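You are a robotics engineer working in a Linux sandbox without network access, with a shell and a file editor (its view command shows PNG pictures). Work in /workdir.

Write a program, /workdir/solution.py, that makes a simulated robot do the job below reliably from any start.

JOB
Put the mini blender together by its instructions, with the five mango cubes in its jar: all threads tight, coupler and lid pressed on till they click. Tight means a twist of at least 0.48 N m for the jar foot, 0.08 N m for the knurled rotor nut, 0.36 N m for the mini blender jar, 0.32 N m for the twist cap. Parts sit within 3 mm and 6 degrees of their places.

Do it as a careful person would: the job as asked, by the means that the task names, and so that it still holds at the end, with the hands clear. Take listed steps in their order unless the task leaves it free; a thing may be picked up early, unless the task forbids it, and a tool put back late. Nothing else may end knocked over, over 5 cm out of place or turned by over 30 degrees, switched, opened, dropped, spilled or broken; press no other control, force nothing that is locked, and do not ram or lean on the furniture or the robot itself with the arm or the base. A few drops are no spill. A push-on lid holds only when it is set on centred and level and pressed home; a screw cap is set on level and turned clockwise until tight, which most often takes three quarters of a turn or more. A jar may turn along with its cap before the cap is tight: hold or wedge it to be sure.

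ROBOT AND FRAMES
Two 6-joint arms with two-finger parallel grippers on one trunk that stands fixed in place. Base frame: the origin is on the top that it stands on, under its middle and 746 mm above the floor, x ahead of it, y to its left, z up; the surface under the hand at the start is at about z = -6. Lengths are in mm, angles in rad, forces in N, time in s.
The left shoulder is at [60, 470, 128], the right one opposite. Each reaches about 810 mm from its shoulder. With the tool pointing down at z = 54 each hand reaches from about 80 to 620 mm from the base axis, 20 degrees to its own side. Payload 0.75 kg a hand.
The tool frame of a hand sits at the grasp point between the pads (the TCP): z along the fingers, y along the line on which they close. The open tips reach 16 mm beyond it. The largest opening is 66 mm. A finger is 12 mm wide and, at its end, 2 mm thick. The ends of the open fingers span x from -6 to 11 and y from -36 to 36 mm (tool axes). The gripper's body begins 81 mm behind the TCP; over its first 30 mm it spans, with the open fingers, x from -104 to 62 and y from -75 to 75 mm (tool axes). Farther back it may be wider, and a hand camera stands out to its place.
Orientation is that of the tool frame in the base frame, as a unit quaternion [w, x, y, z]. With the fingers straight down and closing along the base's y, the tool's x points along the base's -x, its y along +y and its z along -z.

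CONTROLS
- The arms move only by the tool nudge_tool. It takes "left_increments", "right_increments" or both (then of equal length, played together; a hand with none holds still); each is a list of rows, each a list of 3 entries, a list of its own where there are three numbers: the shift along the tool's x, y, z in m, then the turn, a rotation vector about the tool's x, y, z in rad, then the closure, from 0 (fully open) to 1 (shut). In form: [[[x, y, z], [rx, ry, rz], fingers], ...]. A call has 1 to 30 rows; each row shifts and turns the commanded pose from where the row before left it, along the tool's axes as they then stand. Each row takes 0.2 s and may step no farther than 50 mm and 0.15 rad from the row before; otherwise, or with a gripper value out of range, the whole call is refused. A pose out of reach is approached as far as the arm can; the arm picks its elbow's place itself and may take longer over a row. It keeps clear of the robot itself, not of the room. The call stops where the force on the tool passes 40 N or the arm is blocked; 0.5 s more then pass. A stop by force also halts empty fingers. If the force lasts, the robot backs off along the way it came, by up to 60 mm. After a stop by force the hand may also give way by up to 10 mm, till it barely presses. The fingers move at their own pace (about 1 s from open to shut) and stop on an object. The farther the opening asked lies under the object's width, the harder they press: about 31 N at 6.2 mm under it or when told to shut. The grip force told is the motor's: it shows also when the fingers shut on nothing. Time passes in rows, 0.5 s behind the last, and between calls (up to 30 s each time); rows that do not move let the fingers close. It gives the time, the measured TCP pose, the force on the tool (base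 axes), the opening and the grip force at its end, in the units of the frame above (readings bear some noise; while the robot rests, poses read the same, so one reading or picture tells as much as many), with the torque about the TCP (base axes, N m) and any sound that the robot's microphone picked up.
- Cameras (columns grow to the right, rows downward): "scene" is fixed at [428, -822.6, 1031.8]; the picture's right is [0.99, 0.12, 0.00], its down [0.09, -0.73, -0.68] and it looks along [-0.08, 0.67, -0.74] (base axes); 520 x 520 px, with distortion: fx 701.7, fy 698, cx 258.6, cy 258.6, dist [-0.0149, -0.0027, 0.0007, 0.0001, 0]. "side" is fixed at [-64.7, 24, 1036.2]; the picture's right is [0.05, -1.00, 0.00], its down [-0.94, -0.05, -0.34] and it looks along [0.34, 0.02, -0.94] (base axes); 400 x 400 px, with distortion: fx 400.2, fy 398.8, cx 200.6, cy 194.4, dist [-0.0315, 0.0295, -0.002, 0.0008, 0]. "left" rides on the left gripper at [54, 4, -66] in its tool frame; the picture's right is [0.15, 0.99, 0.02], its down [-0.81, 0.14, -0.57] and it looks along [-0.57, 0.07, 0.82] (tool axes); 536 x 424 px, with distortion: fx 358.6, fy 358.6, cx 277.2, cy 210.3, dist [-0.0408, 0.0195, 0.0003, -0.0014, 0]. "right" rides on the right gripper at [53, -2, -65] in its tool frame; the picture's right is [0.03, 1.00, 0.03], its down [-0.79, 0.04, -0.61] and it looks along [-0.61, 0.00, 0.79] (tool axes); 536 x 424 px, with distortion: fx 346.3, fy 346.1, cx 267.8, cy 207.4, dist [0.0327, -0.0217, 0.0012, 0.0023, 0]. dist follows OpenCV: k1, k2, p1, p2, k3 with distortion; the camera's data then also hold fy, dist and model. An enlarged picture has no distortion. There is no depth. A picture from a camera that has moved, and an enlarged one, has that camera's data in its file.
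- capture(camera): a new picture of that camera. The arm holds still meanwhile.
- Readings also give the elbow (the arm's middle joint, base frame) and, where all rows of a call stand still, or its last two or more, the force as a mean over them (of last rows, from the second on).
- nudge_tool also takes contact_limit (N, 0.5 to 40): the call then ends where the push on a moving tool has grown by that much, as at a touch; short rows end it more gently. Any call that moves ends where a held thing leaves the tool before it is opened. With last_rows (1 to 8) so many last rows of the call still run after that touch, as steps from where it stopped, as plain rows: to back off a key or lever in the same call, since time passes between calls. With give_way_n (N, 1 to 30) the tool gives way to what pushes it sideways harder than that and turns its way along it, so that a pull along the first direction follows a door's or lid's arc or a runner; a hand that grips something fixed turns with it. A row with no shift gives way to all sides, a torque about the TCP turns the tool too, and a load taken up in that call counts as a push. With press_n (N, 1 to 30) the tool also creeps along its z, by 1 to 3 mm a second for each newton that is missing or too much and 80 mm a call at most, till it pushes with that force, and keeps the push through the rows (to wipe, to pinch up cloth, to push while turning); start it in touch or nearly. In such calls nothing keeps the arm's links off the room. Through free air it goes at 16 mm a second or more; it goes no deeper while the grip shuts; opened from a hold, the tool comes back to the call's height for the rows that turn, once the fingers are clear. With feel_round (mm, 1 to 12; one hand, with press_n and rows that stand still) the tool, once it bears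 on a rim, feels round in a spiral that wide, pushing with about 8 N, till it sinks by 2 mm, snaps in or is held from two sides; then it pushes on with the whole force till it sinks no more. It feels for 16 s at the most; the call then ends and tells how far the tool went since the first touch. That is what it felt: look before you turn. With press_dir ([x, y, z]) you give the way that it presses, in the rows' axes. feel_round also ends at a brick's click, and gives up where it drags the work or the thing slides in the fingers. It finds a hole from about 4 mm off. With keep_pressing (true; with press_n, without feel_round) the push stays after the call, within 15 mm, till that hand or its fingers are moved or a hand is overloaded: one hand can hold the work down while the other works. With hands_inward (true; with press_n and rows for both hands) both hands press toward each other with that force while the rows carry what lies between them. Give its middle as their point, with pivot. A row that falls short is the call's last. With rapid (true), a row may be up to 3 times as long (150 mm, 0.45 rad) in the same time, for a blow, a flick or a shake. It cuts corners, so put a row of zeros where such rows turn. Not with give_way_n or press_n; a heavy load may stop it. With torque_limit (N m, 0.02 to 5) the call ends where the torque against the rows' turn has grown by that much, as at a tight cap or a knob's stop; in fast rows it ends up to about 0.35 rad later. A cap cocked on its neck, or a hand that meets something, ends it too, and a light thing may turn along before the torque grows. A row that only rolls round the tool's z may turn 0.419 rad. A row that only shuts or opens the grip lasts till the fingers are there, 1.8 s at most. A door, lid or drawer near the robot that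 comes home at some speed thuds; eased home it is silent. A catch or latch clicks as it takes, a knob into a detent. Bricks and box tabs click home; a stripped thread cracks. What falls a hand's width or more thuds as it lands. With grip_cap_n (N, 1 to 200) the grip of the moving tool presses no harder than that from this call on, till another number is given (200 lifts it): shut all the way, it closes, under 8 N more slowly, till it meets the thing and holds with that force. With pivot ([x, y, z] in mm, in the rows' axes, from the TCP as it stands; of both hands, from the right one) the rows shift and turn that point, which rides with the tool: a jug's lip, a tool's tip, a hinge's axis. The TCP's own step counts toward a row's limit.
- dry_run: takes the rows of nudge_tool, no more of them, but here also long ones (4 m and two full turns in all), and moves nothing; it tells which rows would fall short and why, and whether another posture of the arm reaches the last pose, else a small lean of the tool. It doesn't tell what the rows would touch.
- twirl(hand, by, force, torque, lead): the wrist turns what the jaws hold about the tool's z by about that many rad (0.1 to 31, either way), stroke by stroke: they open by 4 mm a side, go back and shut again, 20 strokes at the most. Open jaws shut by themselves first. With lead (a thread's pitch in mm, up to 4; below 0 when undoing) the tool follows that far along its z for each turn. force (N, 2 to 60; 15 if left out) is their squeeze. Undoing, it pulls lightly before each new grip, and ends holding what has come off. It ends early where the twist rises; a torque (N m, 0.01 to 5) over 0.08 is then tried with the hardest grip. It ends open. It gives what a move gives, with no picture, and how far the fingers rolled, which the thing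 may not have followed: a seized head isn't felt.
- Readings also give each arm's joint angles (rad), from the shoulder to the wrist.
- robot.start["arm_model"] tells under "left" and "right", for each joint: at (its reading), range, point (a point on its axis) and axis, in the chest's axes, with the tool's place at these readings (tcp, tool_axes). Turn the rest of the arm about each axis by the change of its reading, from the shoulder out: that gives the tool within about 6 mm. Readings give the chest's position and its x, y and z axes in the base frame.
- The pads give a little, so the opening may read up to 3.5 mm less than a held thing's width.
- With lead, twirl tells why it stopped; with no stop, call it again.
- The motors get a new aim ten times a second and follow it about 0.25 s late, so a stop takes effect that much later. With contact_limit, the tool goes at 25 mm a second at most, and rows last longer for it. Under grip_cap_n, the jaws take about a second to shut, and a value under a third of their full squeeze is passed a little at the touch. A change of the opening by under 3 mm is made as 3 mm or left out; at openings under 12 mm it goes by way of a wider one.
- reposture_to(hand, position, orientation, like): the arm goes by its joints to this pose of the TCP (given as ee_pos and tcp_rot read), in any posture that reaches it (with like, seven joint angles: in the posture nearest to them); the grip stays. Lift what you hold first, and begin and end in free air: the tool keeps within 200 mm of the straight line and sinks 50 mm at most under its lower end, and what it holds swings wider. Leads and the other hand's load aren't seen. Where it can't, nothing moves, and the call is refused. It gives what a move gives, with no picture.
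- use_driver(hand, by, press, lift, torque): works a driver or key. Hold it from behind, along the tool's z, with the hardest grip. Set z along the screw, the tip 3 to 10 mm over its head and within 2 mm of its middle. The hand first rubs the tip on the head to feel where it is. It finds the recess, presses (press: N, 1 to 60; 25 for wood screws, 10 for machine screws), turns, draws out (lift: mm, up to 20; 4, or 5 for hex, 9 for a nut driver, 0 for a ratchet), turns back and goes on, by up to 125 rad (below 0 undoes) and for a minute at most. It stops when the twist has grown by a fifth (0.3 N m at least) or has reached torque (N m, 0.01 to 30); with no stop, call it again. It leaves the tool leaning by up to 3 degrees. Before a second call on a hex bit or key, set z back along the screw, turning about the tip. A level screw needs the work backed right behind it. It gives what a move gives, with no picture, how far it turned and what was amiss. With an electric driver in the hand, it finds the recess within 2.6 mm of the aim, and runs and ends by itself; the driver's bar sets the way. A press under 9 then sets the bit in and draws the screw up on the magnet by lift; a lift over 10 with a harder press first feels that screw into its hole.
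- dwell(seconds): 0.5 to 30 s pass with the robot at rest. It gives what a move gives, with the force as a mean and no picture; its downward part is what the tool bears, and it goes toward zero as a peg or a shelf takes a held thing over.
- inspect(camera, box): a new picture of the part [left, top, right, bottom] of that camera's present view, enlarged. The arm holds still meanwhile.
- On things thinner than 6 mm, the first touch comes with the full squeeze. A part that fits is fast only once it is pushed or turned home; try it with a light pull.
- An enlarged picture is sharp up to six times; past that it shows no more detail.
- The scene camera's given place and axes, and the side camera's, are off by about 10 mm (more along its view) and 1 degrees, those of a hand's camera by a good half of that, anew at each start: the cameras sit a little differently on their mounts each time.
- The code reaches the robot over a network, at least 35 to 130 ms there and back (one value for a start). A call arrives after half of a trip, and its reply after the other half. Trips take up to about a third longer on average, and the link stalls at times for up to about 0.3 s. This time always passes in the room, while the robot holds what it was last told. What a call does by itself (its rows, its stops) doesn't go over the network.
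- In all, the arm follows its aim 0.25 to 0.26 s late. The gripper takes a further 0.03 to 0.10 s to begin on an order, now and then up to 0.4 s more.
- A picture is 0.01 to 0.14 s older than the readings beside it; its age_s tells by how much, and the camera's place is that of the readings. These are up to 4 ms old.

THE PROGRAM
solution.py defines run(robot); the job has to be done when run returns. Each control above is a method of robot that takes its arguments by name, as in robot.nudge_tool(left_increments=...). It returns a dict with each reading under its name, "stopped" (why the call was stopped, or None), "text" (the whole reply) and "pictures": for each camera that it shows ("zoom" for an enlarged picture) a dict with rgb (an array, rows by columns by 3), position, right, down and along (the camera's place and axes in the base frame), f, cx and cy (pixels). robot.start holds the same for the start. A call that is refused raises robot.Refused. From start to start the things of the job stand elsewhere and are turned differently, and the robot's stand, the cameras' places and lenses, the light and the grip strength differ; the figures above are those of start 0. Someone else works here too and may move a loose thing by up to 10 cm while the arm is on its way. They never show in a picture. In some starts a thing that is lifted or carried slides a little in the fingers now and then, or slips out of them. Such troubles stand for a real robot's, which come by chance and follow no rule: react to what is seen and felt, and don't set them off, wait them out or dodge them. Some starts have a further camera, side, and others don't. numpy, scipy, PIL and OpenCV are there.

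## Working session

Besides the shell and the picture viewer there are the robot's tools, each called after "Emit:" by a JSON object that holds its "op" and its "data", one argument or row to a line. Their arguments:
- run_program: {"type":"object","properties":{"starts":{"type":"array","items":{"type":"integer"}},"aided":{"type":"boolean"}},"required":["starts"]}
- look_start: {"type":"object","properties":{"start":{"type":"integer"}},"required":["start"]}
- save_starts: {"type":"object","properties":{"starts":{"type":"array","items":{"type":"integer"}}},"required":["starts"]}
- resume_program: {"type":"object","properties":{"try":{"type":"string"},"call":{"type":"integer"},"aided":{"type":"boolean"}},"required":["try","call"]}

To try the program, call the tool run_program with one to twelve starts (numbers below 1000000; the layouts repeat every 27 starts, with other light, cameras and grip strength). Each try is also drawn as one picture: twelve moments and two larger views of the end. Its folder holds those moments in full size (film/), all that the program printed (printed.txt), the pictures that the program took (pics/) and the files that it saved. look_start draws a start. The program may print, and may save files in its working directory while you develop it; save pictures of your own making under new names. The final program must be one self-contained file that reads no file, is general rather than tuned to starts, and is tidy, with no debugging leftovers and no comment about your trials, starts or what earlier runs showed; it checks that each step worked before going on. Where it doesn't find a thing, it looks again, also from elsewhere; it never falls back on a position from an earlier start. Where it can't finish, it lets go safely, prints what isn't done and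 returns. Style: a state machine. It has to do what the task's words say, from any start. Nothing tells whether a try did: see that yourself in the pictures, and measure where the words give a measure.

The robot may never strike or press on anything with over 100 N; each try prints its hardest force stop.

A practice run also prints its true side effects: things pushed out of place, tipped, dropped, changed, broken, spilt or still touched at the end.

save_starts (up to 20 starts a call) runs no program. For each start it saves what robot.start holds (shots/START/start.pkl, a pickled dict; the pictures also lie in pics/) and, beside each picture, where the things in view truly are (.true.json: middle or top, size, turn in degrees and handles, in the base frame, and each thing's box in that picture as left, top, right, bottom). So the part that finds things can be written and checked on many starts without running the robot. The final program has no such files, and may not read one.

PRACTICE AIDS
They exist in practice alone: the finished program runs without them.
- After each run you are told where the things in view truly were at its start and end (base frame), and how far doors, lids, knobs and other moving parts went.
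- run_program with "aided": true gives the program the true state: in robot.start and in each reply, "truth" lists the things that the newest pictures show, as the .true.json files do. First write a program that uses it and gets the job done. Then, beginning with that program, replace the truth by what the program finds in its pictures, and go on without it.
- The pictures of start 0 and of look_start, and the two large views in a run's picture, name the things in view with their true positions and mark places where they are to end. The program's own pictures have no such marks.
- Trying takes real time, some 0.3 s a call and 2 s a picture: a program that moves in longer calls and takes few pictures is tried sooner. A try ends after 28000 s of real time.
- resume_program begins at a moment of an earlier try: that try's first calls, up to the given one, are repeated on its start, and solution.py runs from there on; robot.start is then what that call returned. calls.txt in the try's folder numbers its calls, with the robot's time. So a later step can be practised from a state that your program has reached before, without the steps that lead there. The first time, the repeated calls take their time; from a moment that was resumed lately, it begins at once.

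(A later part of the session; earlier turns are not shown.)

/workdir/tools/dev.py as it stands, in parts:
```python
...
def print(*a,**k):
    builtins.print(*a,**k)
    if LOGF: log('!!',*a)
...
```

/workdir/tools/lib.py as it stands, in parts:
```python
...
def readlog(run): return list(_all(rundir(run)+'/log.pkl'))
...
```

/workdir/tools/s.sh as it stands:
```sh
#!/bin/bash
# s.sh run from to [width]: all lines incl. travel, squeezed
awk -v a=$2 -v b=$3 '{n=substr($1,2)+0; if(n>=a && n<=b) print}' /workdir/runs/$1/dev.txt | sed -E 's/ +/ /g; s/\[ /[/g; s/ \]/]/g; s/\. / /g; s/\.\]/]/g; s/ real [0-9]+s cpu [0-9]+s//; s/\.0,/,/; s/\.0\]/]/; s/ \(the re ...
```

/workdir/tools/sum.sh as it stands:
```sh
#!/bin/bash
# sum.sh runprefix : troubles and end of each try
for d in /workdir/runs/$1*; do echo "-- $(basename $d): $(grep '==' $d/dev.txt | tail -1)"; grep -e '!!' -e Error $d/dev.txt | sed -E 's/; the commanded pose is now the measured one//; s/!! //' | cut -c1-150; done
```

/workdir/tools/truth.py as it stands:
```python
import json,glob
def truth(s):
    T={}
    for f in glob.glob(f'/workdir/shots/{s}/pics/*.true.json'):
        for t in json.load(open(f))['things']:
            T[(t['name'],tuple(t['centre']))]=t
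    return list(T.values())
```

```bash
cd /workdir; cat src/p20_shapes.py; cat tools/dev.py; cat exp/over.py
```

```text
# ---------------------------------------------------------------- the hand

OPENING = 66.0
TIP = np.array([3.8, 0.0, 16.0])            # between the fingertips, in the tool frame


def tool_axes(yaw, lean=0.0):
    """Fingers down and closing level, the camera looking toward yaw, the tips swung that way by lean."""
    return rot(yaw * UP) @ rot(-lean * Y_AXIS) @ np.diag([-1.0, 1.0, -1.0])


def tool_at(tip, axes):
    return pose(axes, tip - axes @ TIP)


def backed(tool, way=40.0):
    return tool @ shift(z=-way)


def cuboid(low, high):
    return np.stack(np.meshgrid(*zip(low, high)), -1).reshape(-1, 3).astype(float)


def drum(radius, bottom, top, sides=48):
    return np.array([radius * heading(2 * np.pi * k / sides) + z * UP for k in range(sides) for z in (bottom, top)])


def finger_corners(opening, side):
    """One finger in the tool frame: four corners for each section, from its tip to its root."""
    sections = [(16, -1.1, 8.65, -0.25, 1.3), (-24, -16.2, 16.75, 4.1, 18.7), (-55, -27, 26, 6, 29),
                (-80, -16, 22, 6, 28)]
    return np.array([(x, side * (y + opening / 2), z) for z, x0, x1, y0, y1 in sections
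                     for x, y in ((x0, y0), (x1, y0), (x1, y1), (x0, y1))])


def fingers_outline(opening):
    """The fingers' outline as the hand's own camera sees it."""
    lines = []
    for side in (1, -1):
        chain = finger_corners(opening, side)[[6, 2, 1, 0, 4]][::side]
        lines += [(start, end, LIGHTER) for start, end in zip(chain, chain[1:])]
    return Shape(lines=lines, faint=0.01, blur=0.5)


@lru_cache(maxsize=None)
def fingers(opening):
    return [Block(finger_corners(opening, side), 1.0) for side in (1, -1)]


def spread_in_bore(radius, depth, lean, farthest=40.0):
    """How far ahead of a bore's axis the fingertips have most room at a depth, and the opening that fills it."""
    corners = finger_corners(0, 1)
    outer = (np.linspace(corners[[2, 3]], corners[[6, 7]], 41), np.linspace(corners[[6, 7]], corners[[10, 11]], 32))
    points = (np.vstack(outer).reshape(-1, 3) - TIP) @ tool_axes(0, lean).T
    points = points[points[:, 2] < depth]
    ahead = np.linspace(-farthest, farthest, 161)
    room = (np.sqrt(np.maximum(radius ** 2 - (points[:, 0] + ahead[:, None]) ** 2, 0)) - points[:, 1]).min(1)
    return ahead[room.argmax()], 2 * room.max()


HAND_BODY = [Block(cuboid((-20, -76, -106), (36, 76, -80))),        # the fingers' rail
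             Block(cuboid((-108, -23, -134), (-28, 23, -92))),      # the housing on its back
             Block(cuboid((30, -12, -92), (64, 12, -68))),          # the camera
             Block(cuboid((-32, -32, -235), (28, 32, -106)))]       # the wrist


# ---------------------------------------------------------------- the parts at their mean size

class Grip(NamedTuple):
    """A way to take a part, with the fingers closing along its y or spreading in a bore."""

    width: float                            # of what lies between the fingers, or of the bore
    tip: float                              # the fingertips' height on the part
    top: float                              # the upper edge of the gripped faces
    yaws: tuple = tuple(range(0, 360, 5))   # the turns of the hand about the part that will do, in degrees
    aside: float = 0.0                      # how far from the part's axis it is taken
    spare: float = 14.0                     # the room left for the fingers to come in
    force: float = 200.0
    inside: bool = False
    leans: tuple = (-1.0, 1.0)              # the least and the most that the hand may lean
    drawback: float = 0.0                   # against the part's other grips

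    def hold(self, lean, scale):
        """The tool's pose on the part, and the opening that it is held with."""
        tip = self.tip * scale + 4.9 * abs(np.sin(lean))
        depth = self.top * scale - tip
        ahead, opening = depth / 2 * np.tan(lean), self.width * scale
        if self.inside:
            ahead, opening = spread_in_bore(opening / 2, depth, lean)
        return tool_at(np.array([ahead, self.aside * scale, tip]), tool_axes(0, lean)), opening

    def loosened(self, opening):
        return float(np.clip(opening + (-self.spare if self.inside else self.spare), 0, OPENING))


class Part:
    """A kind of part. Heights are those of its bottom.

    grips:   those that it is carried with
    turning: those that it is turned with, if others
    seat:    above the base's bottom, once it is home
    rests:   above that, when it is set in but not yet fastened
    entry:   above that, when it has missed its opening
    play:    how far off its axis it may be set in
    levels:  above the table, about where it may lie
    twist:   the torque (N m) that makes it tight, with some to spare
    turn:    about how far (rad) it has to be turned
    push:    the force (N) that holds the blender down meanwhile
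    held_under: the part that the other hand keeps from turning along
    carries: whether the next parts are lined up by it
    sure:    the share of its edges that nothing else bears out
    landmark: the edges by which it is first picked out, if others
    built_in: those that it shows on the blender, if others
    """

    def __init__(self, name, shape, outline, grips=(), turning=(), seat=0.0, rests=0.0, entry=0.0, play=1.2,
                 levels=(6,), fastening="lay", twist=0.0, turn=0.0, push=0.0, held_under=None, carries=False,
                 sure=0.65, landmark=None, built_in=None):
        self.name, self.shape, self.landmark, self.built_in = name, shape, landmark or shape, built_in or shape
        self.grips, self.turning = grips, turning or grips
        self.body, self.height = Block(outline), outline[:, 2].max()
        self.swept = Block(np.vstack([apply(spin(k * np.pi / 6), outline) for k in range(12)]))
        self.girth, self.sure, self.levels = outline[:, 1].max(), sure, levels
        self.seat, self.rests, self.entry, self.play = seat, rests, entry, play
        self.fastening, self.twist, self.turn, self.push = fastening, twist, turn, push
        self.held_under, self.carries = held_under, carries
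        self.kind, self.lies = self, [self]                     # the upright part, and the ways in which it may lie

    def flip(self, scale=1.0):
        """Its pose when it lies upside down."""
        return pose(rot(np.pi * X_AXIS), self.height * scale * UP)

    def may_overturn(self, shape, *grips):
        """Tell how it looks and is gripped when it lies upside down."""
        overturned = Part(self.name, shape, apply(self.flip(), self.body.skin), grips, sure=0.75)
        overturned.kind = self
        self.lies.append(overturned)


def section(*corners):
    return [start + end for start, end in zip(corners, corners[1:])]


def strip(start, end, half_width, heights, turn=0.0, sides=(0, 1, 2, 3)):
    """The sides of a rectangle that runs outward along x, turned about z."""
    corners = apply(spin(turn), [(start, -half_width, heights[0]), (end, -half_width, heights[1]),
                                 (end, half_width, heights[1]), (start, half_width, heights[0])])
    return [(corners[i], corners[(i + 1) % 4], ANY) for i in sides]


def rounded(low, high, radius):
    """The corners of a cuboid with rounded edges."""
    out = unit(np.array(list(product((-1, -0.5, -0.01, 0.01, 0.5, 1), repeat=3))))
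    return np.where(out > 0, np.subtract(high, radius), np.add(low, radius)) + radius * out


BASE = Part(
    "base",
    Shape(walls=section((0, 84.6), (35.9, 84.6), (37.9, 96.2), (43.8, 96.2), (45.1, 84.6), (52, 83), (58, 72),
                        (61.7, 55), (67.3, 18), (67.3, 8)),
          rings=[(43.8, 96.2, ANY), (37.9, 96.2, ANY), (45.1, 84.6, LIGHTER), (35.9, 84.6, -LIGHTER),
                 (3.65, 92.1, REDDER), (67.3, 8, ANY)]),
    np.vstack([drum(78, 0, 55, 12), drum(48, 0, 97, 12)]), carries=True)
COUPLER = Part(
    "coupler",
    Shape(walls=section((0, 11.9), (12.5, 11.9), (12.5, 0)),
          rings=[(12.5, 11.9, ANY), (12.5, 0, ANY)],
          lines=[line for k in range(6) for line in strip(5.35, 11.95, 1.37, (15.25, 15.25), k * np.pi / 3)],
          period=np.pi / 3),
    drum(13, 0, 15.3, 12), [Grip(25, 4.5, 11.9)], seat=85.3, rests=1.2, entry=6.8, play=0.8,
    fastening="press", sure=0.76)
FOOT = Part(
    "jar foot",
    Shape(walls=section((0, 50), (2.9, 49), (2.9, 25), (7.4, 25), (7.4, 22.2), (37, 22.2), (37, 33), (38.8, 37.5),
                        (41.1, 37.5), (40.5, 17), (35.6, 11), (35.6, 0)),
          rings=[(41.1, 37.5, ANY), (38.8, 37.5, ANY), (29, 22.2, -LIGHTER), (7.4, 25, ANY), (40.5, 17, ANY),
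                 (35.6, 0, LIGHTER)],
          flanks=[(2.9, 27, 2.9, 48, ANY)]),
    np.vstack([drum(42, 0, 37.5, 12), [(0, 0, 50)]]),
    [Grip(4.3, 25, 37.5, aside=side * 39) for side in (1, -1)], [Grip(76, 24.5, 37.5, inside=True, leans=(0.4, 1))],
    seat=87, rests=1.4, entry=10.9, fastening="screw", twist=0.56, turn=1.9, push=18, carries=True)
ROTOR = Part(
    "rotor",
    Shape(walls=section((3.3, 15.4), (8.7, 15.4), (8.7, 0)),
          rings=[(8.7, 15.4, ANY), (3.3, 15.4, LIGHTER)],
          lines=[line for turn in (0, np.pi) for line in strip(8.7, 24.3, 3.55, (8.6, 13.8), turn, (0, 1, 2))
                 + strip(8.7, 25.8, 3.55, (2.2, 2.2), turn + np.pi / 2, (0, 1, 2))],
          period=np.pi),
    drum(26, 0, 15.4, 12), [Grip(17.4, 5.5, 15.4, (0, 20, 160, 180, 200, 340))],
    seat=112.4, entry=23.5, play=0.8, sure=0.72)
NUT = Part(
    "rotor nut",
    Shape(walls=section((0, 15.9), (5.2, 15.9), (8.9, 13.3), (9.1, 0)),
          rings=[(8.85, 13.3, ANY), (5.15, 15.9, ANY), (9, 0, -WARMER)],
          flanks=[(9, 0, 8.85, 13.3, -WARMER)]),
    drum(9.5, 0, 15.9, 12), [Grip(18.2, 4, 13.3, force=27)], seat=128, rests=6.3, entry=8.3,
    fastening="screw", play=0.8, twist=0.11, turn=43, push=8, sure=0.7)
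RING = Part(
    "sealing ring",
    Shape(walls=section((30.1, 0), (30.1, 4), (36.2, 4), (36.2, 0)),
          rings=[(36.2, 4, ANY), (36.2, 0, -WARMER), (30.1, 4, ANY), (30.1, 0, WARMER)], enough=0.62),
    drum(37, 0, 4, 12), [Grip(6.1, -1, 4, (75, 90, 105, 255, 270, 285), aside=33.2, spare=9, force=10)],
    seat=109.1, entry=15.4, fastening="drop", levels=(28, 4))
MOUTH = [Grip(82.4, 103, 130, spare=16, inside=True), Grip(82.4, 112, 130, spare=16, inside=True, drawback=0.5)]
JAR_RIM = [(44.25, 130, -LIGHTER), (41.35, 130, LIGHTER)]
JAR = Part(
    "jar",
    Shape(rings=JAR_RIM + [(35.6, 0, ANY), (32.5, 0, ANY)],
          flanks=[(42.2, 40, 44.25, 128, ANY)],
          rods=[((47, 0, 113), (62, 0, 113), 6, LIGHTER), ((76.4, 0, 98), (76.4, 0, 72), 6, LIGHTER),
                ((62, 0, 55.3), (47, 0, 55.3), 6, LIGHTER)],
          period=2 * np.pi, enough=0.35),
    np.vstack([drum(45, 0, 130, 12), cuboid((70, -6, 50), (83, 6, 119))]),
    [Grip(3, 114, 130, tuple(side * np.arange(-40, 221, 5)), aside=side * 42.7, spare=18) for side in (1, -1)],
    [grip._replace(leans=(-0.3, 0.6)) for grip in MOUTH],
    seat=113.1, rests=3.3, entry=9.7, fastening="screw", twist=0.45, turn=5.4, push=14, carries=True, sure=0.5,
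    landmark=Shape(rings=JAR_RIM),
    built_in=Shape(walls=section((0, 50), (41, 50), (41, 30), (39.5, 11.4)),     # the filling, on the foot and collar
                   rings=JAR_RIM + [(41.1, 11.4, ANY), (40.5, -9.1, ANY), (43.8, -16.9, ANY), (45.1, -28.5, LIGHTER)],
                   flanks=[(42.2, 40, 44.25, 128, ANY), (40.5, -9.1, 41.1, 11.4, LIGHTER)]))
CUBE = Part(
    "mango cube",
    Shape(lumps=[(rounded((-9.6, -9.6, 0), (9.6, 9.6, 20.2), 3), -(REDDER + WARMER + LIGHTER / 2) / 1.4)],
          period=np.pi / 2, enough=0.55, vague=0.4, faint=0.015, blur=0.5),
    cuboid((-10.4, -10.4, 0), (10.4, 10.4, 20.7)), [Grip(20.5, 7, 20.7, (0, 90, 180, 270), force=4)],
    seat=JAR.seat + JAR.height, fastening="fill", sure=0.64)
LID = Part(
    "lid",
    Shape(walls=section((0, 5), (21.9, 5), (21.9, 30.8), (26.5, 30.8), (26.8, 14.4), (47.13, 14.4), (47.13, 9.9),
                        (40, 9.9), (40, 0)),
          rings=[(47.13, 14.4, ANY), (47.13, 9.9, LIGHTER), (26.5, 30.8, ANY), (21.9, 30.8, ANY), (26.8, 14.4, ANY)]),
    np.vstack([drum(48, 0, 14.4, 12), drum(27, 0, 30.8, 12)]), [Grip(53, 17.5, 30.8)],
    seat=233.6, rests=1.5, entry=9.5, fastening="press", carries=True)
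CAP_DISCS = [drum(25, 10.3, 13.5), np.vstack([drum(r, z, 10.3) for r, z in ((17, 0), (19.1, 1.5), (19.9, 5))])]
CAP = Part(
    "twist cap",
    Shape(lumps=[(lump, ANY) for lump in CAP_DISCS + [rounded((-20, -3.8, 13.5), (20, 3.8, 26.8), 1.2)]],
          period=np.pi, enough=0.36, vague=0.3, faint=0.009, blur=1.7),
    np.vstack([drum(25.5, 0, 13.5, 12), cuboid((-20, -4, 13), (20, 4, 26.8))]),
    [Grip(7.6, 15.5, 26.8, (0, 180)), Grip(39.5, 15.5, 26.8, (90, 270), spare=12, drawback=0.5)],
    seat=254.8, rests=3, entry=9.6, fastening="screw", twist=0.41, turn=1.9, push=10, held_under=LID, sure=0.55,
    landmark=Shape(lumps=[(disc, -REDDER - LIGHTER / 2) for disc in CAP_DISCS]))

COUPLER.may_overturn(
    Shape(walls=section((0, 15.3), (11.6, 15.3), (12.5, 12), (12.5, 3.4)),
          rings=[(11.6, 15.3, ANY), (4.95, 15.3, ANY), (12.5, 3.4, ANY)]),
    Grip(25, 6, 15.3))
FOOT.may_overturn(
    Shape(walls=section((0, 50), (32.5, 50), (35.6, 42), (35.6, 33), (40.5, 33), (41.1, 12.5)),
          rings=[(32.5, 50, ANY), (28.8, 50, ANY), (40.5, 33, ANY), (41.1, 12.5, ANY)]),
    *[Grip(6.8, 37, 50, aside=side * 32.2) for side in (1, -1)])
ROTOR.may_overturn(
    Shape(walls=section((0, 15.4), (8.7, 15.4), (8.7, 0)),
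          rings=[(8.7, 15.4, ANY), (4.3, 15.4, LIGHTER)],
          lines=[line for turn in (0, np.pi) for line in strip(8.7, 25, 3.55, (9, 3.8), turn, (0, 1, 2))
                 + strip(8.7, 25.8, 3.55, (15.4, 15.4), turn + np.pi / 2, (0, 1, 2))],
          period=np.pi),
    Grip(17.4, 10.5, 15.4, (90, 270)))
NUT.may_overturn(
    Shape(walls=section((0, 15.9), (9.1, 15.9), (8.9, 2.6)),
          rings=[(8.85, 15.9, ANY), (4.1, 15.9, ANY), (9, 2.6, -WARMER)],
          flanks=[(9, 2.6, 9, 15.9, -WARMER)]),
    Grip(18.2, 8, 15.9))
LID.may_overturn(
    Shape(walls=section((35.75, 20.9), (35.75, 30.8), (38.8, 30.8), (41, 20.9), (47.13, 20.9), (47.13, 16.4)),
          rings=[(35.75, 30.8, ANY), (38.8, 30.8, ANY), (21, 20.9, -LIGHTER), (47.13, 20.9, ANY),
                 (47.13, 16.4, LIGHTER)]),
    *[Grip(5, 23, 30.8, aside=side * 38.3) for side in (1, -1)])
CAP.may_overturn(
    CAP.shape._replace(lumps=[(apply(CAP.flip(), lump), look) for lump, look in CAP.shape.lumps]),
    Grip(39.8, 18, 24, (0, 90, 180, 270)))

STEPS = [COUPLER, FOOT, ROTOR, NUT, RING, JAR] + [CUBE] * 5 + [LID, CAP]




# ---------------------------------------------------------------- DEV HARNESS (not in the final program)
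import pickle, sys, os, types, time, builtins, traceback
np.set_printoptions(precision=2,suppress=True,linewidth=240)
TRUE={BASE:'mini blender base',COUPLER:'drive coupler',FOOT:'jar foot',ROTOR:'four-winged rotor',NUT:'knurled rotor nut',RING:'sealing ring',JAR:'mini blender jar',LID:'mini blender lid',CAP:'twist cap',CUBE:'mango cube'}
for _k,_v in list(globals().items()):
    if isinstance(_v,Part) and len(_v.lies)>1: globals()[_k+'_OVER']=_v.lies[1]
_v=None
SKIP=[]; TW=[]; SPY=None; LOGF=None; RESUME=None; STOP=None; FIX=None; T0=time.time()
class Done(Exception): pass
def log(*a):
    if LOGF is None: return builtins.print(*a)
    builtins.print(f'[{SPY.n}]',*a,file=LOGF,flush=True)
def print(*a,**k):
    builtins.print(*a,**k)
    if LOGF: log('!!',*a)
class Spy:
    def __init__(s,robot,n=0):
        s.r=robot; s.start=robot.start; s.Refused=robot.Refused; s.n=n; s.truth={}; s.cubes=[]; s.note(robot.start); s.f=open('log.pkl','wb'); s.v=open('views.pkl','wb'); s.pics=0; s.t=0
    def note(s,r):
        for t in r.get('truth') or []:
            s.truth[t['name']]=t
            if t['name']=='mango cube': s.cubes=[c for c in s.cubes if np.linalg.norm(np.subtract(c['centre'],t['centre']))>12]+[t]
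    def __getattr__(s,name):
        def f(**k):
            r=getattr(s.r,name)(**k); s.n+=1; s.note(r); s.pics+=name in('inspect','capture'); s.t=r.get('time_s',s.t)
            pickle.dump((s.n,name,k,{a:b for a,b in r.items() if a not in('pictures','text')}),s.f); s.f.flush()
            known=('time_s','left_','right_','chest','truth','pictures','text','stopped','left joints','right joints','stops so far','head pan')
            ex={a:b for a,b in r.items() if not a.startswith(known)}
            if r['stopped'] or (ex and name not in('inspect','capture')): log('   >>',name,r['stopped'] or '',ex or '')
            return r
        return f
def true_frame(t):
    c=np.array(t['centre'],float); c[2]-=t['size'][2]/2; y=np.radians(t['yaw']); c[2]=(c[2]+t['foot_top_z'][0])/2
    if t['name']=='mini blender jar': c-=heading(y)*(t['size'][0]-t['size'][1])/2
    return pose(rot(y*UP),c)
def off(part,frame):
    T=SPY.cubes if part is CUBE else [SPY.truth[TRUE[part.kind]]] if TRUE[part.kind] in SPY.truth else []
    if not T: return f'at {frame[:3,3].round(1)}'
    return f'at {frame[:3,3].round(1)} off {min((frame[:3,3]-true_frame(t)[:3,3] for t in T),key=np.linalg.norm).round(1)}'
def truly(part):
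    t,b=SPY.truth.get(TRUE[part]),SPY.truth.get(TRUE[BASE])
    if not t or not b: return ''
    l=SPY.truth.get(TRUE[LID]) if part is CAP else None
    return f"TRUE {((true_frame(t)-true_frame(b))[:3,3]-part.seat*JOB.room.scale*UP).round(1)} yaw {t['yaw']:.0f} tilt {t['tilt']} base yaw {b['yaw']:.0f} tilt {b['tilt']} {b['centre'][:2]}"+(f" lid yaw {l['yaw']:.0f}" if l else '')
def measured(job,expected,own,other,part,seat):
    rel=lambda a,b:f'{(a.place-b.place).round(1)}({a.support:.2f})' if a.support else '--'
    log('  measure',job.part.name,'rel',(part.place-seat.place).round(1),'tilt',np.degrees(part.frame[:2,2]).round(1),'| moved',(part.place-expected.place).round(1),'own',rel(own[0],part),rel(own[1],seat),'other',rel(other[0],part),rel(other[1],seat),truly(job.part))
def named(o):
    for k,v in globals().items():
        if v is o: return k
class _P(pickle.Pickler):
    def persistent_id(s,o):
        if o is SPY: return 'robot'
        if isinstance(o,(type,types.FunctionType)) and globals().get(o.__name__) is o and o.__module__==_P.__module__: return o.__name__
        if isinstance(o,(Part,Block)): return named(o)
        if isinstance(o,np.ndarray) and o.size>100000: return 'None'
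class _U(pickle.Unpickler):
    def persistent_load(s,p): return SPY if p=='robot' else globals().get(p)
def keep(view,**k):
    B=[(b.faces,f) if isinstance(b,Block) else (b,f) for b,f in view.blockers]
    _P(SPY.v).dump(dict(n=SPY.n,pic=SPY.pics-1,frame=view.frame,blockers=B,truth=dict(SPY.truth),cubes=SPY.cubes,state=STATE,part=JOB.to_do and JOB.part,built=list(JOB.room.built),scale=JOB.room.scale,**k)); SPY.v.flush()
def seen(camera,view,shape,guess,found,radius,tilt,any_turn):
    kind=[p for q in TRUE for p in q.lies if p.shape.rings is shape.rings and p.shape.lumps is shape.lumps]
    keep(view,kind=kind[0] if kind else None,shape=None if kind else shape,guess=guess,found=found,args=(radius,tilt,any_turn),hand=camera.arm.name)
    if found.support<shape.enough: log('   unseen',camera.arm.name,kind[0].name if kind else 'stack',round(found.support,2))
def scanned(view,centre,hints): keep(view,kind='scan',centre=centre,hints=hints)
def draw(view,items,name): pass
def enter(job,state):
    global JOB,STATE
    JOB=job; STATE=state.__name__
    os.makedirs('ck',exist_ok=True)
    if not os.path.exists(f'ck/{SPY.n}.pkl'):
        with open(f'ck/{SPY.n}.pkl','wb') as f: _P(f).dump((job,state.__name__))
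    tag=f"{job.part.name if job.to_do else ''}:{STATE}"
    log('==',tag,f'sim {SPY.t:.0f}s real {time.time()-T0:.0f}s cpu {time.process_time():.0f}s')
    if STOP and STOP in tag and SPY.n>(RESUME[1] if RESUME else 0): raise Done
def run(robot):
    global SPY,LOGF
    LOGF=open('dev.txt','w'); SPY=Spy(robot,RESUME[1] if RESUME else 0)
    if RESUME:
        job,state=_U(open(f'/workdir/runs/{RESUME[0]}/ck/{RESUME[1]}.pkl','rb')).load()
        if FIX: state=FIX(job) or state
    else:
        job,state=Job(SPY),'calibrate'
        for p in SKIP: job.to_do.remove(p)
    try: job.work(getattr(job,state))
    except Done: pass
    except Exception: log(traceback.format_exc()); raise
_pick=Job.pick; FLIPPED=set()
def pick(self):
    nxt=_pick(self); part,room=self.part,self.room
    if part in FLIPPED or len(part.lies)<2: return nxt
    FLIPPED.add(part); over=part.lies[1]; over.seat=200
    giver,in_hand=self.arm,self.in_hand@part.flip(room.scale)
    tool,hold=self.planner.for_handing_over(over,giver,in_hand)
    room.park(hold.arm); room.travel(giver,tool)
    if PEEK:
        f=giver.frame@in_hand; hold.arm.jaws=OPENING
        for way,a in ((110,0),(100,-.3),(60,0)):
            room.travel(hold.arm,backed(f@pose(rot(a*Y_AXIS))@shift(z=over.height)@pose(hold.tool[:3,:3]),way))
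            room.cameras[hold.arm].look_for(over.shape.sized(room.scale),f,14,.1)
        self.put_back(); return self.go_on
    f=giver.frame@in_hand; room.travel(hold.arm,backed(f@hold.tool,hold.way+20))
    self.carry(hold,self.take(hold,room.cameras[hold.arm].look_for(over.shape.sized(room.scale),f,14,.06).frame))
    self.let_go(but=hold); room.park(giver)
    f=shift(*room.base.place+[-135-50*(part is CAP),0,0])
    f=max((f@spin(k*.3) for k in range(21)),key=lambda f:hold.arm.leeway(f@inverse(self.in_hand))+min(Obstacles(room.bodies()).gap(f@inverse(self.in_hand),self.planner.body),20)/20)
    self.thing=Thing(over,f); self.put_back(); room.loose.remove(self.thing); room.park(hold.arm)
    log('FLIPPED',truly(part))
    return self.find
Job.pick=pick
_screw=Job.screw
def screw(self):
    if self.part is NUT:
        self.let_go(); return self.go_on
    return _screw(self)
Job.screw=screw
_go_on=Job.go_on
def go_on(self):
    global PEEK
    r=_go_on(self); PEEK=bool(self.to_do) and self.part in PEEKS; return r
Job.go_on=go_on
PEEK=False; PEEKS=[]
```

```bash
cd /workdir; tools/sum.sh 063; tools/s.sh 063_start0 95 400 200 | head -150
```

```text
-- 063_start0: [191] == coupler:finish sim 395s real 463s cpu 66s
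[147] coupler, place: the arm does not reach its seat this way
[169] coupler, lower: it does not go in
[191] coupler, lower: it does not go in
[203] The hands could not be taken away: stopped in row 16 (right hand): the force on the tool passed its limit at 46 N (the readings are from after t
[203] Not done: coupler, jar foot, jar, lid, twist cap
-- 063_start29: [176] == coupler:finish sim 403s real 447s cpu 52s
[155] coupler, place: the arm does not reach its seat this way
[164] coupler, place: the arm does not reach its seat this way
[179] Not done: coupler, jar foot, jar, lid, twist cap
-- 063_start31: [837] == :finish sim 1516s real 1675s cpu 215s
[164] coupler, place: the arm does not reach its seat this way
[575] lid, lower: it does not go in
[604] lid, lower: it does not go in
[840] The blender is together.
-- 063_start32: [812] == :finish sim 1872s real 1972s cpu 355s
[285] jar, place: the arm does not reach its seat this way
[626] twist cap, pick: it is not where it was
[814] The blender is together.
[97] travel right [309.9 -399.9 298] level 120 spare 2 gap 19 23
[99] FLIPPED TRUE [-137 -1 -88.3] yaw -16 tilt 180 base yaw 29 tilt 0 [422, 70]
[99] == coupler:find sim 241s
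[99] face left [298.4 69.09 26.33] 330 [0 0] [-0 0 0 0]
[99] travel left [237.1 130.79 246.79] level 0 spare 74 gap 104 11
[102] unseen left coupler 0.54
[102] hint coupler 0.0 at [295.9 68.9 -0.8] off [10.9 -0.1 5.2]
[103] hint coupler OVER 0.94 at [296.7 68.5 -2.6] off [11.7 -0.5 3.4]
[103] face left [296.67 68.51 9.67] 176.0 [0.05 -1] [-0 0 0 0]
[103] travel left [292.11 98.19 88.06] level 0 spare 20 gap 50 13
[105] face left [297.03 67.53 7.72] 176.0 [0.05 1] [-0 0 0 0]
[105] travel left [272.18 57.72 87.3] level 0 spare 18 gap 48 24
[107] located coupler at [297 67.6 -4.5] off [12 -1.4 1.5]
[107] == coupler:pick sim 260s
[107] plan coupler left lean 0.0 merit 0.4
[107] face right [433.4 69.09 94.6] 280 [0.8 0] [-0 0 0.3 0]
[107] travel right [374.19 -102.99 164.05] level 0 spare 4 gap 30 14
[109] seat at [433.9 69.5 -3.7] off [11.9 -0.5 2.3] 0.96
[109] travel left [296.98 67.61 31.32] level 0 spare 4 gap 21 29
[111] take coupler at [296.4 67.6 -4.3] off [11.4 -1.4 1.7] 0.95
[117] gripped 23.1 25.9 [-2.1 -0.4 -0.4] [-1.9 -0.2 0.3]
[118] == coupler:hand_over sim 282s
[118] plan hand over 0.5 0.26 11.100676015735829
[118] travel right [309.9 -399.9 298] level 0 spare 4 gap 30 14
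[119] travel left [271.52 -9.89 548.72] level 0 spare 4 gap 16 20
[120] travel right [263.44 -58.81 563.3] level 0 spare 12 gap 42 26
[122] travel right [267.98 -39.65 555.92] level 0 spare 4 gap 25 1
[124] take coupler at [272 0.7 551.2] off [9 7.7 15.7] 0.67
[131] gripped 23.4 25.9 [-0.2 1.3 -0.8] [-0.5 0.7 0.3]
[134] travel left [309.9 400.1 298] level 400 spare -3 gap 26 35
[137] face left [433.87 69.49 94.6] 280 [0.8 0] [-0 0 -0.6 0]
[137] travel left [389.63 234.81 170.29] level 0 spare 71 gap 101 18
[139] seat at [433.5 68.9 -3.7] off [11.5 -1.1 2.3] 0.94
[139] == coupler:place sim 334s
[139] travel right [433.69 70.64 122.07] level 0 spare 4 gap 20 33
[145] measure coupler rel [-3.1 -3.7 26.2] tilt [1.1 -1.8] | moved [-0.3 0.9 0] own [0.2 3.3 -1.7](0.69) [-0.2 -0.2 0.4](0.94) other [0.9 -11.6 -1.1](0.64) [-0.6 -0.8 1](0.95) TRUE [-3 -5 25.7] yaw -1
[147] slid? [[0.64, 0.59], [0.67, 0.35], [0.42, 0.74]] [array([24.2 , 0.06, 11.78, -0.07, -0.3 , 0.04]), array([-10.14, -1.72, -13.89, 0.01, 0.22, -0.01])]
[147] !! coupler, place: the arm does not reach its seat this way
[147] == coupler:recover sim 343s
[149] face left [434.1 69.93 94.61] 350 [0.3 0] [-0.1 0 0 0.3]
[149] travel left [278.88 196.6 395.88] level 0 spare 25 gap 55 19
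[151] seat at [433.1 69.9 -3.7] off [11.1 -0.1 2.3] 0.94
[151] == coupler:place sim 357s
[151] travel right [433.75 70.86 122.02] level 0 spare 4 gap 20 5
[156] measure coupler rel [0.8 0.6 35] tilt [-1.5 -2.3] | moved [0.3 0.2 -0.1] own [1.1 2.8 -1.9](0.76) [0.1 -0.6 0.5](0.97) other [3.2 -3.8 -2.6](0.76) [-0.8 0.2 1.3](0.97) TRUE [0 -1 34.7] yaw -147 
[158] slid? [[0.7, 0.7], [0.72, 0.53], [0.6, 0.72]] [array([0.04, -0.03, -1.63, -0.03, 0.08, -0.09]), array([-1.84, -0.08, 3.2 , -0.02, -0.06, -0.04])]
[164] measure coupler rel [-0.3 -0.5 11.3] tilt [0.9 0.4] | moved [-0.3 -0.1 0.1] own [1.2 2.3 -1.7](0.67) [-0 -0.4 0.2](0.93) other [2.1 -3.5 -2.8](0.91) [-0.8 0.2 1.4](0.95) TRUE [-1 -1 11.2] yaw -1
[164] == coupler:lower sim 367s
[165] lower 1.2 reached 9.7 [0.8 -1.9] TRUE [-2 1 9.7]
[169] measure coupler rel [-1.1 1.6 10] tilt [-0.6 0.5] | moved [-0.4 -1 0] own [-0.1 0.1 -0](0.77) [0.2 -0.1 0](0.92) other [2.5 -2.3 -3](0.83) [-0.6 0.7 1.4](0.95) TRUE [-2 1 9.7] yaw -153 tilt 1 ba
[169] !! coupler, lower: it does not go in
[169] == coupler:recover sim 372s
[171] face left [433.58 69.19 93.93] 320 [0.5 0] [-0 -0.8 0 0.15]
[171] travel left [339.43 251.69 276.71] level 0 spare 80 gap 110 13
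[173] seat at [433.1 70 -4.3] off [11.1 -0 1.7] 0.95
[173] == coupler:place sim 381s
[173] travel right [433.97 72.07 121.41] level 0 spare 4 gap 20 3
[178] measure coupler rel [0.3 0.2 39.7] tilt [-0.9 -0.7] | moved [0.1 0.1 0.4] own [-0.1 0.4 -0.2](0.82) [0.1 -0.1 0](0.97) other [4.5 -11.6 -7.8](0.91) [-0.7 0.2 1.3](0.94) TRUE [0 0 39.7] yaw -142 
[185] measure coupler rel [0.1 -0.6 10.9] tilt [0.3 0.1] | moved [-0.1 -0.9 -0.1] own [-0 0.4 -0.2](0.78) [0.1 -0.1 -0](0.87) other [4.4 -10.5 -8.6](0.84) [-0.7 0.6 1.2](0.94) TRUE [0 0 10.7] yaw -140
[185] == coupler:lower sim 390s
[186] lower 1.2 reached 7.2 [-1.2 0.5] TRUE [1 0 7.7]
[187] lower -3.8 reached 7.1 [-1.1 0.1] TRUE [1 0 7.7]
[191] measure coupler rel [1.4 0.4 7.6] tilt [-0.9 -0.3] | moved [0.1 0.3 0.3] own [-0 0.6 -0.1](0.77) [0.1 -0.1 0](0.92) other [4.7 -10.5 -8.9](0.86) [-0.5 0.9 1.2](0.93) TRUE [1 1 7.7] yaw -140 tilt
[191] !! coupler, lower: it does not go in
[191] == coupler:finish sim 395s
[191] travel right [294.7 66.18 32.73] level 160 spare 4 gap -13 32
[203] !! The hands could not be taken away: stopped in row 16 (right hand): the force on the tool passed its limit at 46 N
[203] !! Not done: coupler, jar foot, jar, lid, twist cap
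```

```bash
cd /workdir; sed -n 188,206p runs/063_start0/calls.txt | cut -c1-250; cat tools/lib.py | head -60; cat tools/way.py; python3 - <<'E'
exec(open('/workdir/tools/lib.py').read())
for n,name,k,r in readlog('063_start0'):
    if n>=190 and name=='nudge_tool': print(n,len(k.get('right_increments',[])),r['right_ee_pos'],r['right_wrist_force'],r['right_opening'],r['right_joint angles'],r['stopped'])
E
```

```text
188 395.4 s inspect
189 396.0 s inspect
190 396.6 s inspect
191 397.2 s inspect
192 404.5 s nudge_tool
193 408.9 s nudge_tool
194 410.7 s nudge_tool
195 412.3 s nudge_tool
196 414.1 s nudge_tool
197 415.7 s nudge_tool
198 417.1 s nudge_tool
199 418.4 s nudge_tool
200 420.8 s nudge_tool
201 422.9 s nudge_tool
202 424.1 s nudge_tool
203 427.8 s nudge_tool
import sys,glob,pickle,json,os,time
import numpy as np
for _f in sorted(glob.glob('/workdir/src/p[0-9]*.py'))+['/workdir/tools/dev.py']: exec(compile(open(_f).read(),_f,'exec'))
sys.path.insert(0,'/workdir/tools')
from truth import truth
from PIL import Image
SC=[1.036,0.99,0.975,1.,0.986,1.026,0.964,1.008,0.997,0.997,0.966,0.966,1.031,0.975,1.031,1.031,1.011,0.986,0.966,0.984,1.017,0.994,1.017,1.01,1.023,1.017,0.982]
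def load(f):
    p=json.load(open(f+'.json')); p['rgb']=np.array(Image.open(f+'.png').convert('RGB')); return p
def overlay(view,items,k=1,crop=None,text='',gamma=.75):
    im=cv2.resize(((view.rgb/255.)**gamma*255).astype(np.uint8),None,fx=k,fy=k,interpolation=cv2.INTER_CUBIC); P=[]
    for (shape,frame),col in zip(items,[(0,255,0),(0,255,255),(255,0,255),(255,255,0)]*29):
        t=Trace(view,shape,frame); p=(t.pixels+.5)*k-.5; P.append(p)
        for x,y in np.round(p).astype(int): im[y:y+1+(k>1),x:x+1+(k>1)]=col
    if crop and len(np.vstack(P)):
        P=np.vstack(P); c=(P.min(0)+P.max(0))/2; r=np.ptp(P,axis=0).max()*.6+4
        M=np.array([[crop/2/r,0,crop/2-c[0]*crop/2/r],[0,crop/2/r,crop/2-c[1]*crop/2/r]])
        im=cv2.warpAffine(im,M,(crop,crop),flags=cv2.INTER_AREA)
    cv2.putText(im,text,(2,12),0,.42,(255,255,0))
    return im
def sheet(ims,cols,out='/tmp/m.png'):
    h=max(i.shape[0] for i in ims); w=max(i.shape[1] for i in ims); cols=min(cols,len(ims))
    W=np.zeros((h*((len(ims)+cols-1)//cols),w*cols,3),np.uint8)
    for k,i in enumerate(ims): W[h*(k//cols):h*(k//cols)+i.shape[0],w*(k%cols):w*(k%cols)+i.shape[1]]=i
    Image.fromarray(W).save(out)
def rundir(run): return glob.glob(f'/workdir/runs/{run}')[0]
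def runs(pat): return [os.path.basename(d) for d in sorted(glob.glob(f'/workdir/runs/{pat}'))]
def _all(f):
    f=open(f,'rb')
    while True:
        try: yield _U(f).load()
        except EOFError: return
def readlog(run): return list(_all(rundir(run)+'/log.pkl'))
def loadck(run,n): return _U(open(f'{rundir(run)}/ck/{n}.pkl','rb')).load()[0]
class Rec(dict):
    __getattr__=dict.get
    @property
    def view(o):
        v=View(load(o.file)); v.frame=o.frame
        for b,f in o.blockers:
            if isinstance(b,np.ndarray): B=Block.__new__(Block); B.faces=b; b=B
            v.blockers.append((b,f))
        return v
    @property
    def sh(o): return o.shape or o.kind.shape.sized(o.scale)
def views(run):
    R=[Rec(o) for o in _all(rundir(run)+'/views.pkl')]
    F=sorted(glob.glob(rundir(run)+'/pics/*.png'),key=lambda f:int(os.path.basename(f).split('_')[0]))
    F=F[-sum(l[1] in('capture','inspect') for l in readlog(run)):]
    for o in R: o['file']=F[o.pic][:-4]; o['run']=run
    return R
import re
def gauge(r): return np.array(re.findall(r'survey right.*off \[(.*?)\]',open(rundir(r)+'/dev.txt').read())[-1].split(),float)
# way.py run call: which obstacle limits the first travel after a checkpoint
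exec(open('/workdir/tools/lib.py').read())
class Stop(Exception): pass
def travel(self,arm,goal):
    bodies=[*self.bodies(),self.floor,*self.other[arm].bodies()]
    names=['side','side','trunk','turret','turret','leaflet']+[p.name for p in self.built]+['loose '+t.part.name for t in self.loose]+['floor']+['other hand']*6
    skin,start=arm.skin,arm.true_pose(arm.aim); print(' start',start[:3,3],arm.aim,'goal',goal[:3,3],arm.joints_for(goal),'other',self.other[arm].frame[:3,3])
    for detour,level in product(([],[self.parked(arm)]),(0,200,280,320,360,400)):
        path=arm.route([raised(via,max(level-via[2,3],0)) for via in (start,*detour,goal)]+[goal])
        tools=np.array([arm.true_pose(j) for j in [arm.aim]+path])
        G=np.array([[Obstacles([b]).gap(t,skin) for b in bodies] for t in tools]); gaps=G.min(1)
        wanted=[gaps[e]-4+.3*np.linalg.norm((tools-tools[e])[:,:3,3],axis=1) for e in(0,-1)]
        s=gaps-np.minimum(np.minimum(*wanted),30); k=s.argmin()
        print('  ',len(detour),level,'spare',round(s[k]),'gap',round(gaps[k]),names[G[k].argmin()],f'{k}/{len(path)}',tools[k][:3,3].round(),'ends',gaps[[0,-1]].round())
    raise Stop
Room.travel=travel; Arm.send=lambda *a,**k:None
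for a in sys.argv[1:]:
    r,n=a.split(':'); n=max(c for c in (int(os.path.basename(f)[:-4]) for f in glob.glob(rundir(r)+'/ck/*')) if c<=int(n))
    job,state=_U(open(f'{rundir(r)}/ck/{n}.pkl','rb')).load(); print(r,n,job.part.name,state)
    try: getattr(job,state)()
    except Stop: pass
192 30 [291.0, -0.2, 138.6] [-6.4, -9.7, 0.3] 24.8 [1.021, 0.892, 0.0, 0.487, 0.267, 1.979, -2.028] None
193 19 [261.4, -5.0, 41.0] [-8.1, -16.1, -0.6] 24.8 [1.066, 1.082, 0.0, 0.497, 0.274, 2.021, -2.693] None
194 6 [242.0, -62.2, 20.6] [7.0, 14.3, 3.7] 24.8 [1.07, 0.77, 0.0, 1.159, 0.183, 1.672, -2.803] None
195 5 [259.6, -2.7, 38.1] [-9.3, -17.0, -0.5] 24.8 [1.082, 1.094, 0.0, 0.478, 0.244, 2.023, -2.709] None
196 6 [236.1, -76.7, 20.1] [7.1, 13.7, 4.1] 24.8 [1.073, 0.714, 0.0, 1.265, 0.168, 1.62, -2.819] None
197 5 [252.5, -7.2, 33.9] [-8.9, -17.0, 0.6] 24.8 [1.091, 1.045, 0.0, 0.592, 0.237, 1.97, -2.721] None
198 4 [251.3, -25.8, 26.4] [8.7, 18.6, 2.9] 24.8 [1.08, 0.941, 0.0, 0.819, 0.209, 1.854, -2.77] None
199 3 [262.8, -3.0, 36.1] [-9.1, -14.7, 0.3] 24.8 [1.079, 1.127, 0.0, 0.419, 0.243, 2.056, -2.716] None
200 9 [222.5, -121.1, 19.3] [6.2, 15.6, 12.0] 24.8 [1.072, 0.541, 0.0, 1.566, 0.122, 1.445, -2.848] None
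201 7 [233.2, -24.1, 27.8] [-7.3, -15.0, 0.0] 24.8 [1.11, 0.932, 0.0, 0.84, 0.225, 1.864, -2.749] None
202 3 [259.6, 0.4, 31.5] [-6.8, -11.7, -0.2] 24.8 [1.08, 1.164, 0.0, 0.367, 0.262, 2.075, -2.695] None
203 16 [202.2, -174.4, 18.3] [-3.2, -7.2, 0.7] 24.8 [1.079, 0.332, 0.0, 1.902, 0.075, 1.227, -2.82] stopped in row 16 (right hand): the force on the tool passed its limit at 46 N (the readings are from after the stop); the commanded pose is now the measured one
```

```bash
cd /workdir; ls runs/063_start0 runs/063_start0/film; tools/s.sh 063_start29 140 180 200; tools/s.sh 063_start32 270 300 200
```

```text
runs/063_start0:
calls.txt
ck
dev.txt
film
film.png
log.pkl
pics
printed.txt
solution.py
views.pkl

runs/063_start0/film:
00_0s.png
01_19s.png
02_46s.png
03_66s.png
04_93s.png
05_119s.png
06_162s.png
07_193s.png
08_245s.png
09_292s.png
10_366s.png
11_428s.png
[142] travel left [310 399.9 297.9] level 0 spare 4 gap 23 27
[144] face left [379.03 36.05 93.39] 280 [0.8 0] [-0 0 -0.3 0]
[144] travel left [327.03 205.33 158.92] level 0 spare 74 gap 104 14
[146] seat at [380.1 36 0.3] off [-2.9 0 1.3] 0.96
[146] == coupler:place sim 346s
[146] travel right [380.08 35.95 116.96] level 0 spare 4 gap 14 33
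[153] measure coupler rel [-0.2 3.1 26.8] tilt [2.3 -5.2] | moved [-0.6 1.4 -0.3] own [-0.9 2.9 -2.6](0.78) [-0 -0.2 0.3](0.94) other [3.8 -9.7 -0.9](0.68) [0.8 0.4 0.9](0.96) TRUE [0 2 26.7] yaw -91 
[155] slid? [[0.6, 0.63], [0.79, 0.45], [0.55, 0.73]] [array([32.22, -1.36, -13.07, -0 , -0.19, 0.01]), array([-2.54, 0.02, 3.75, 0 , -0.15, 0.03])]
[155] !! coupler, place: the arm does not reach its seat this way
[155] == coupler:recover sim 361s
[157] face left [379.34 35.63 93.06] 350 [0.3 0] [-0 0 0 0.3]
[157] travel left [243.23 236.73 363.9] level 0 spare 42 gap 72 14
[159] seat at [379 35.8 -0] off [-4 -0.2 1] 0.98
[159] == coupler:place sim 373s
[159] travel right [378.97 34.79 117.01] level 0 spare 4 gap 13 5
[164] measure coupler rel [-1.1 0.5 26.9] tilt [-0.2 -2] | moved [0.1 0.5 -0.3] own [0.4 2.1 -2.3](0.78) [-0.2 -0.3 0.1](0.94) other [0.8 -5.4 -2.6](0.74) [-0.7 0.1 1.4](0.98) TRUE [-2 0 27.7] yaw -11
[164] !! coupler, place: the arm does not reach its seat this way
[164] == coupler:recover sim 376s
[166] face left [379.72 35.72 93.04] 320 [0.5 0] [0.1 0 -0.3 0]
[166] travel left [322.34 222.25 212.45] level 0 spare 45 gap 75 10
[168] seat at [379.8 35.8 -0.1] off [-3.2 -0.2 0.9] 0.96
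[168] == coupler:place sim 384s
[168] == coupler:put_back sim 384s
[168] travel right [245.4 35.76 36.28] level 160 spare 4 gap 15 42
[176] == coupler:finish sim 403s
[176] travel left [310 399.9 297.9] level 0 spare 62 gap 92 10
[177] travel right [310 -400.1 297.9] level 120 spare 4 gap 21 36
[179] !! Not done: coupler, jar foot, jar, lid, twist cap
[271] gripped 3.4 3.1 [0.3 1 0.4] [-1 0.2 0]
[272] == jar:place sim 579s
[272] travel right [306.51 68.73 279.33] level 400 spare -7 gap 3 72
[276] unseen right jar 0.0
[279] measure jar rel [-3.4 -1.5 46.2] tilt [0.5 -0.6] | moved [-2.2 2.1 0.7] own -- [0.4 0.5 -2.1](0.63) other [-1.4 0.2 0.7](0.56) [-1.1 0 0.7](0.86) TRUE [-0.6 -4.8 46.2] yaw -100 tilt 1 base yaw -
[281] slid? [[0.55, 0], [0.47, 0.4], [0.54, 0.0]] [array([-2.33, -0.33, -5.2 , -0 , 0.37, 0]), array([-0.01, 0 , -0.01, -0 , -0.01, 0])]
[285] measure jar rel [-5.5 41.7 56.7] tilt [1.3 -20.6] | moved [-0.3 3.8 1.2] own [0.5 0.4 -0.8](0.42) [0.4 0.9 -3.5](0.63) other [-2.6 2.9 1.7](0.47) [-1.5 0.1 0.8](0.86) TRUE [-0.6 -4.8 46.2] yaw -
[285] !! jar, place: the arm does not reach its seat this way
[285] == jar:recover sim 597s
[287] face left [352.1 66.78 122.4] 280 [0.8 0] [-0 0 -0.6 0]
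[287] travel left [334.75 232.14 192.26] level 0 spare 91 gap 121 2
[289] seat at [350.9 66.9 -3.4] off [-2.1 -0.1 2.8] 0.85
[289] == jar:place sim 614s
[289] == jar:put_back sim 614s
[289] travel right [471.24 -80.8 146.78] level 320 spare 4 gap 10 66
[298] == jar:find sim 640s
[298] face right [479.74 -122.5 105.15] 240.0 [0.05 -1] [0.1 0 0 0]
[298] travel right [408.43 -94.4 236.09] level 0 spare 5 gap 35 42
```

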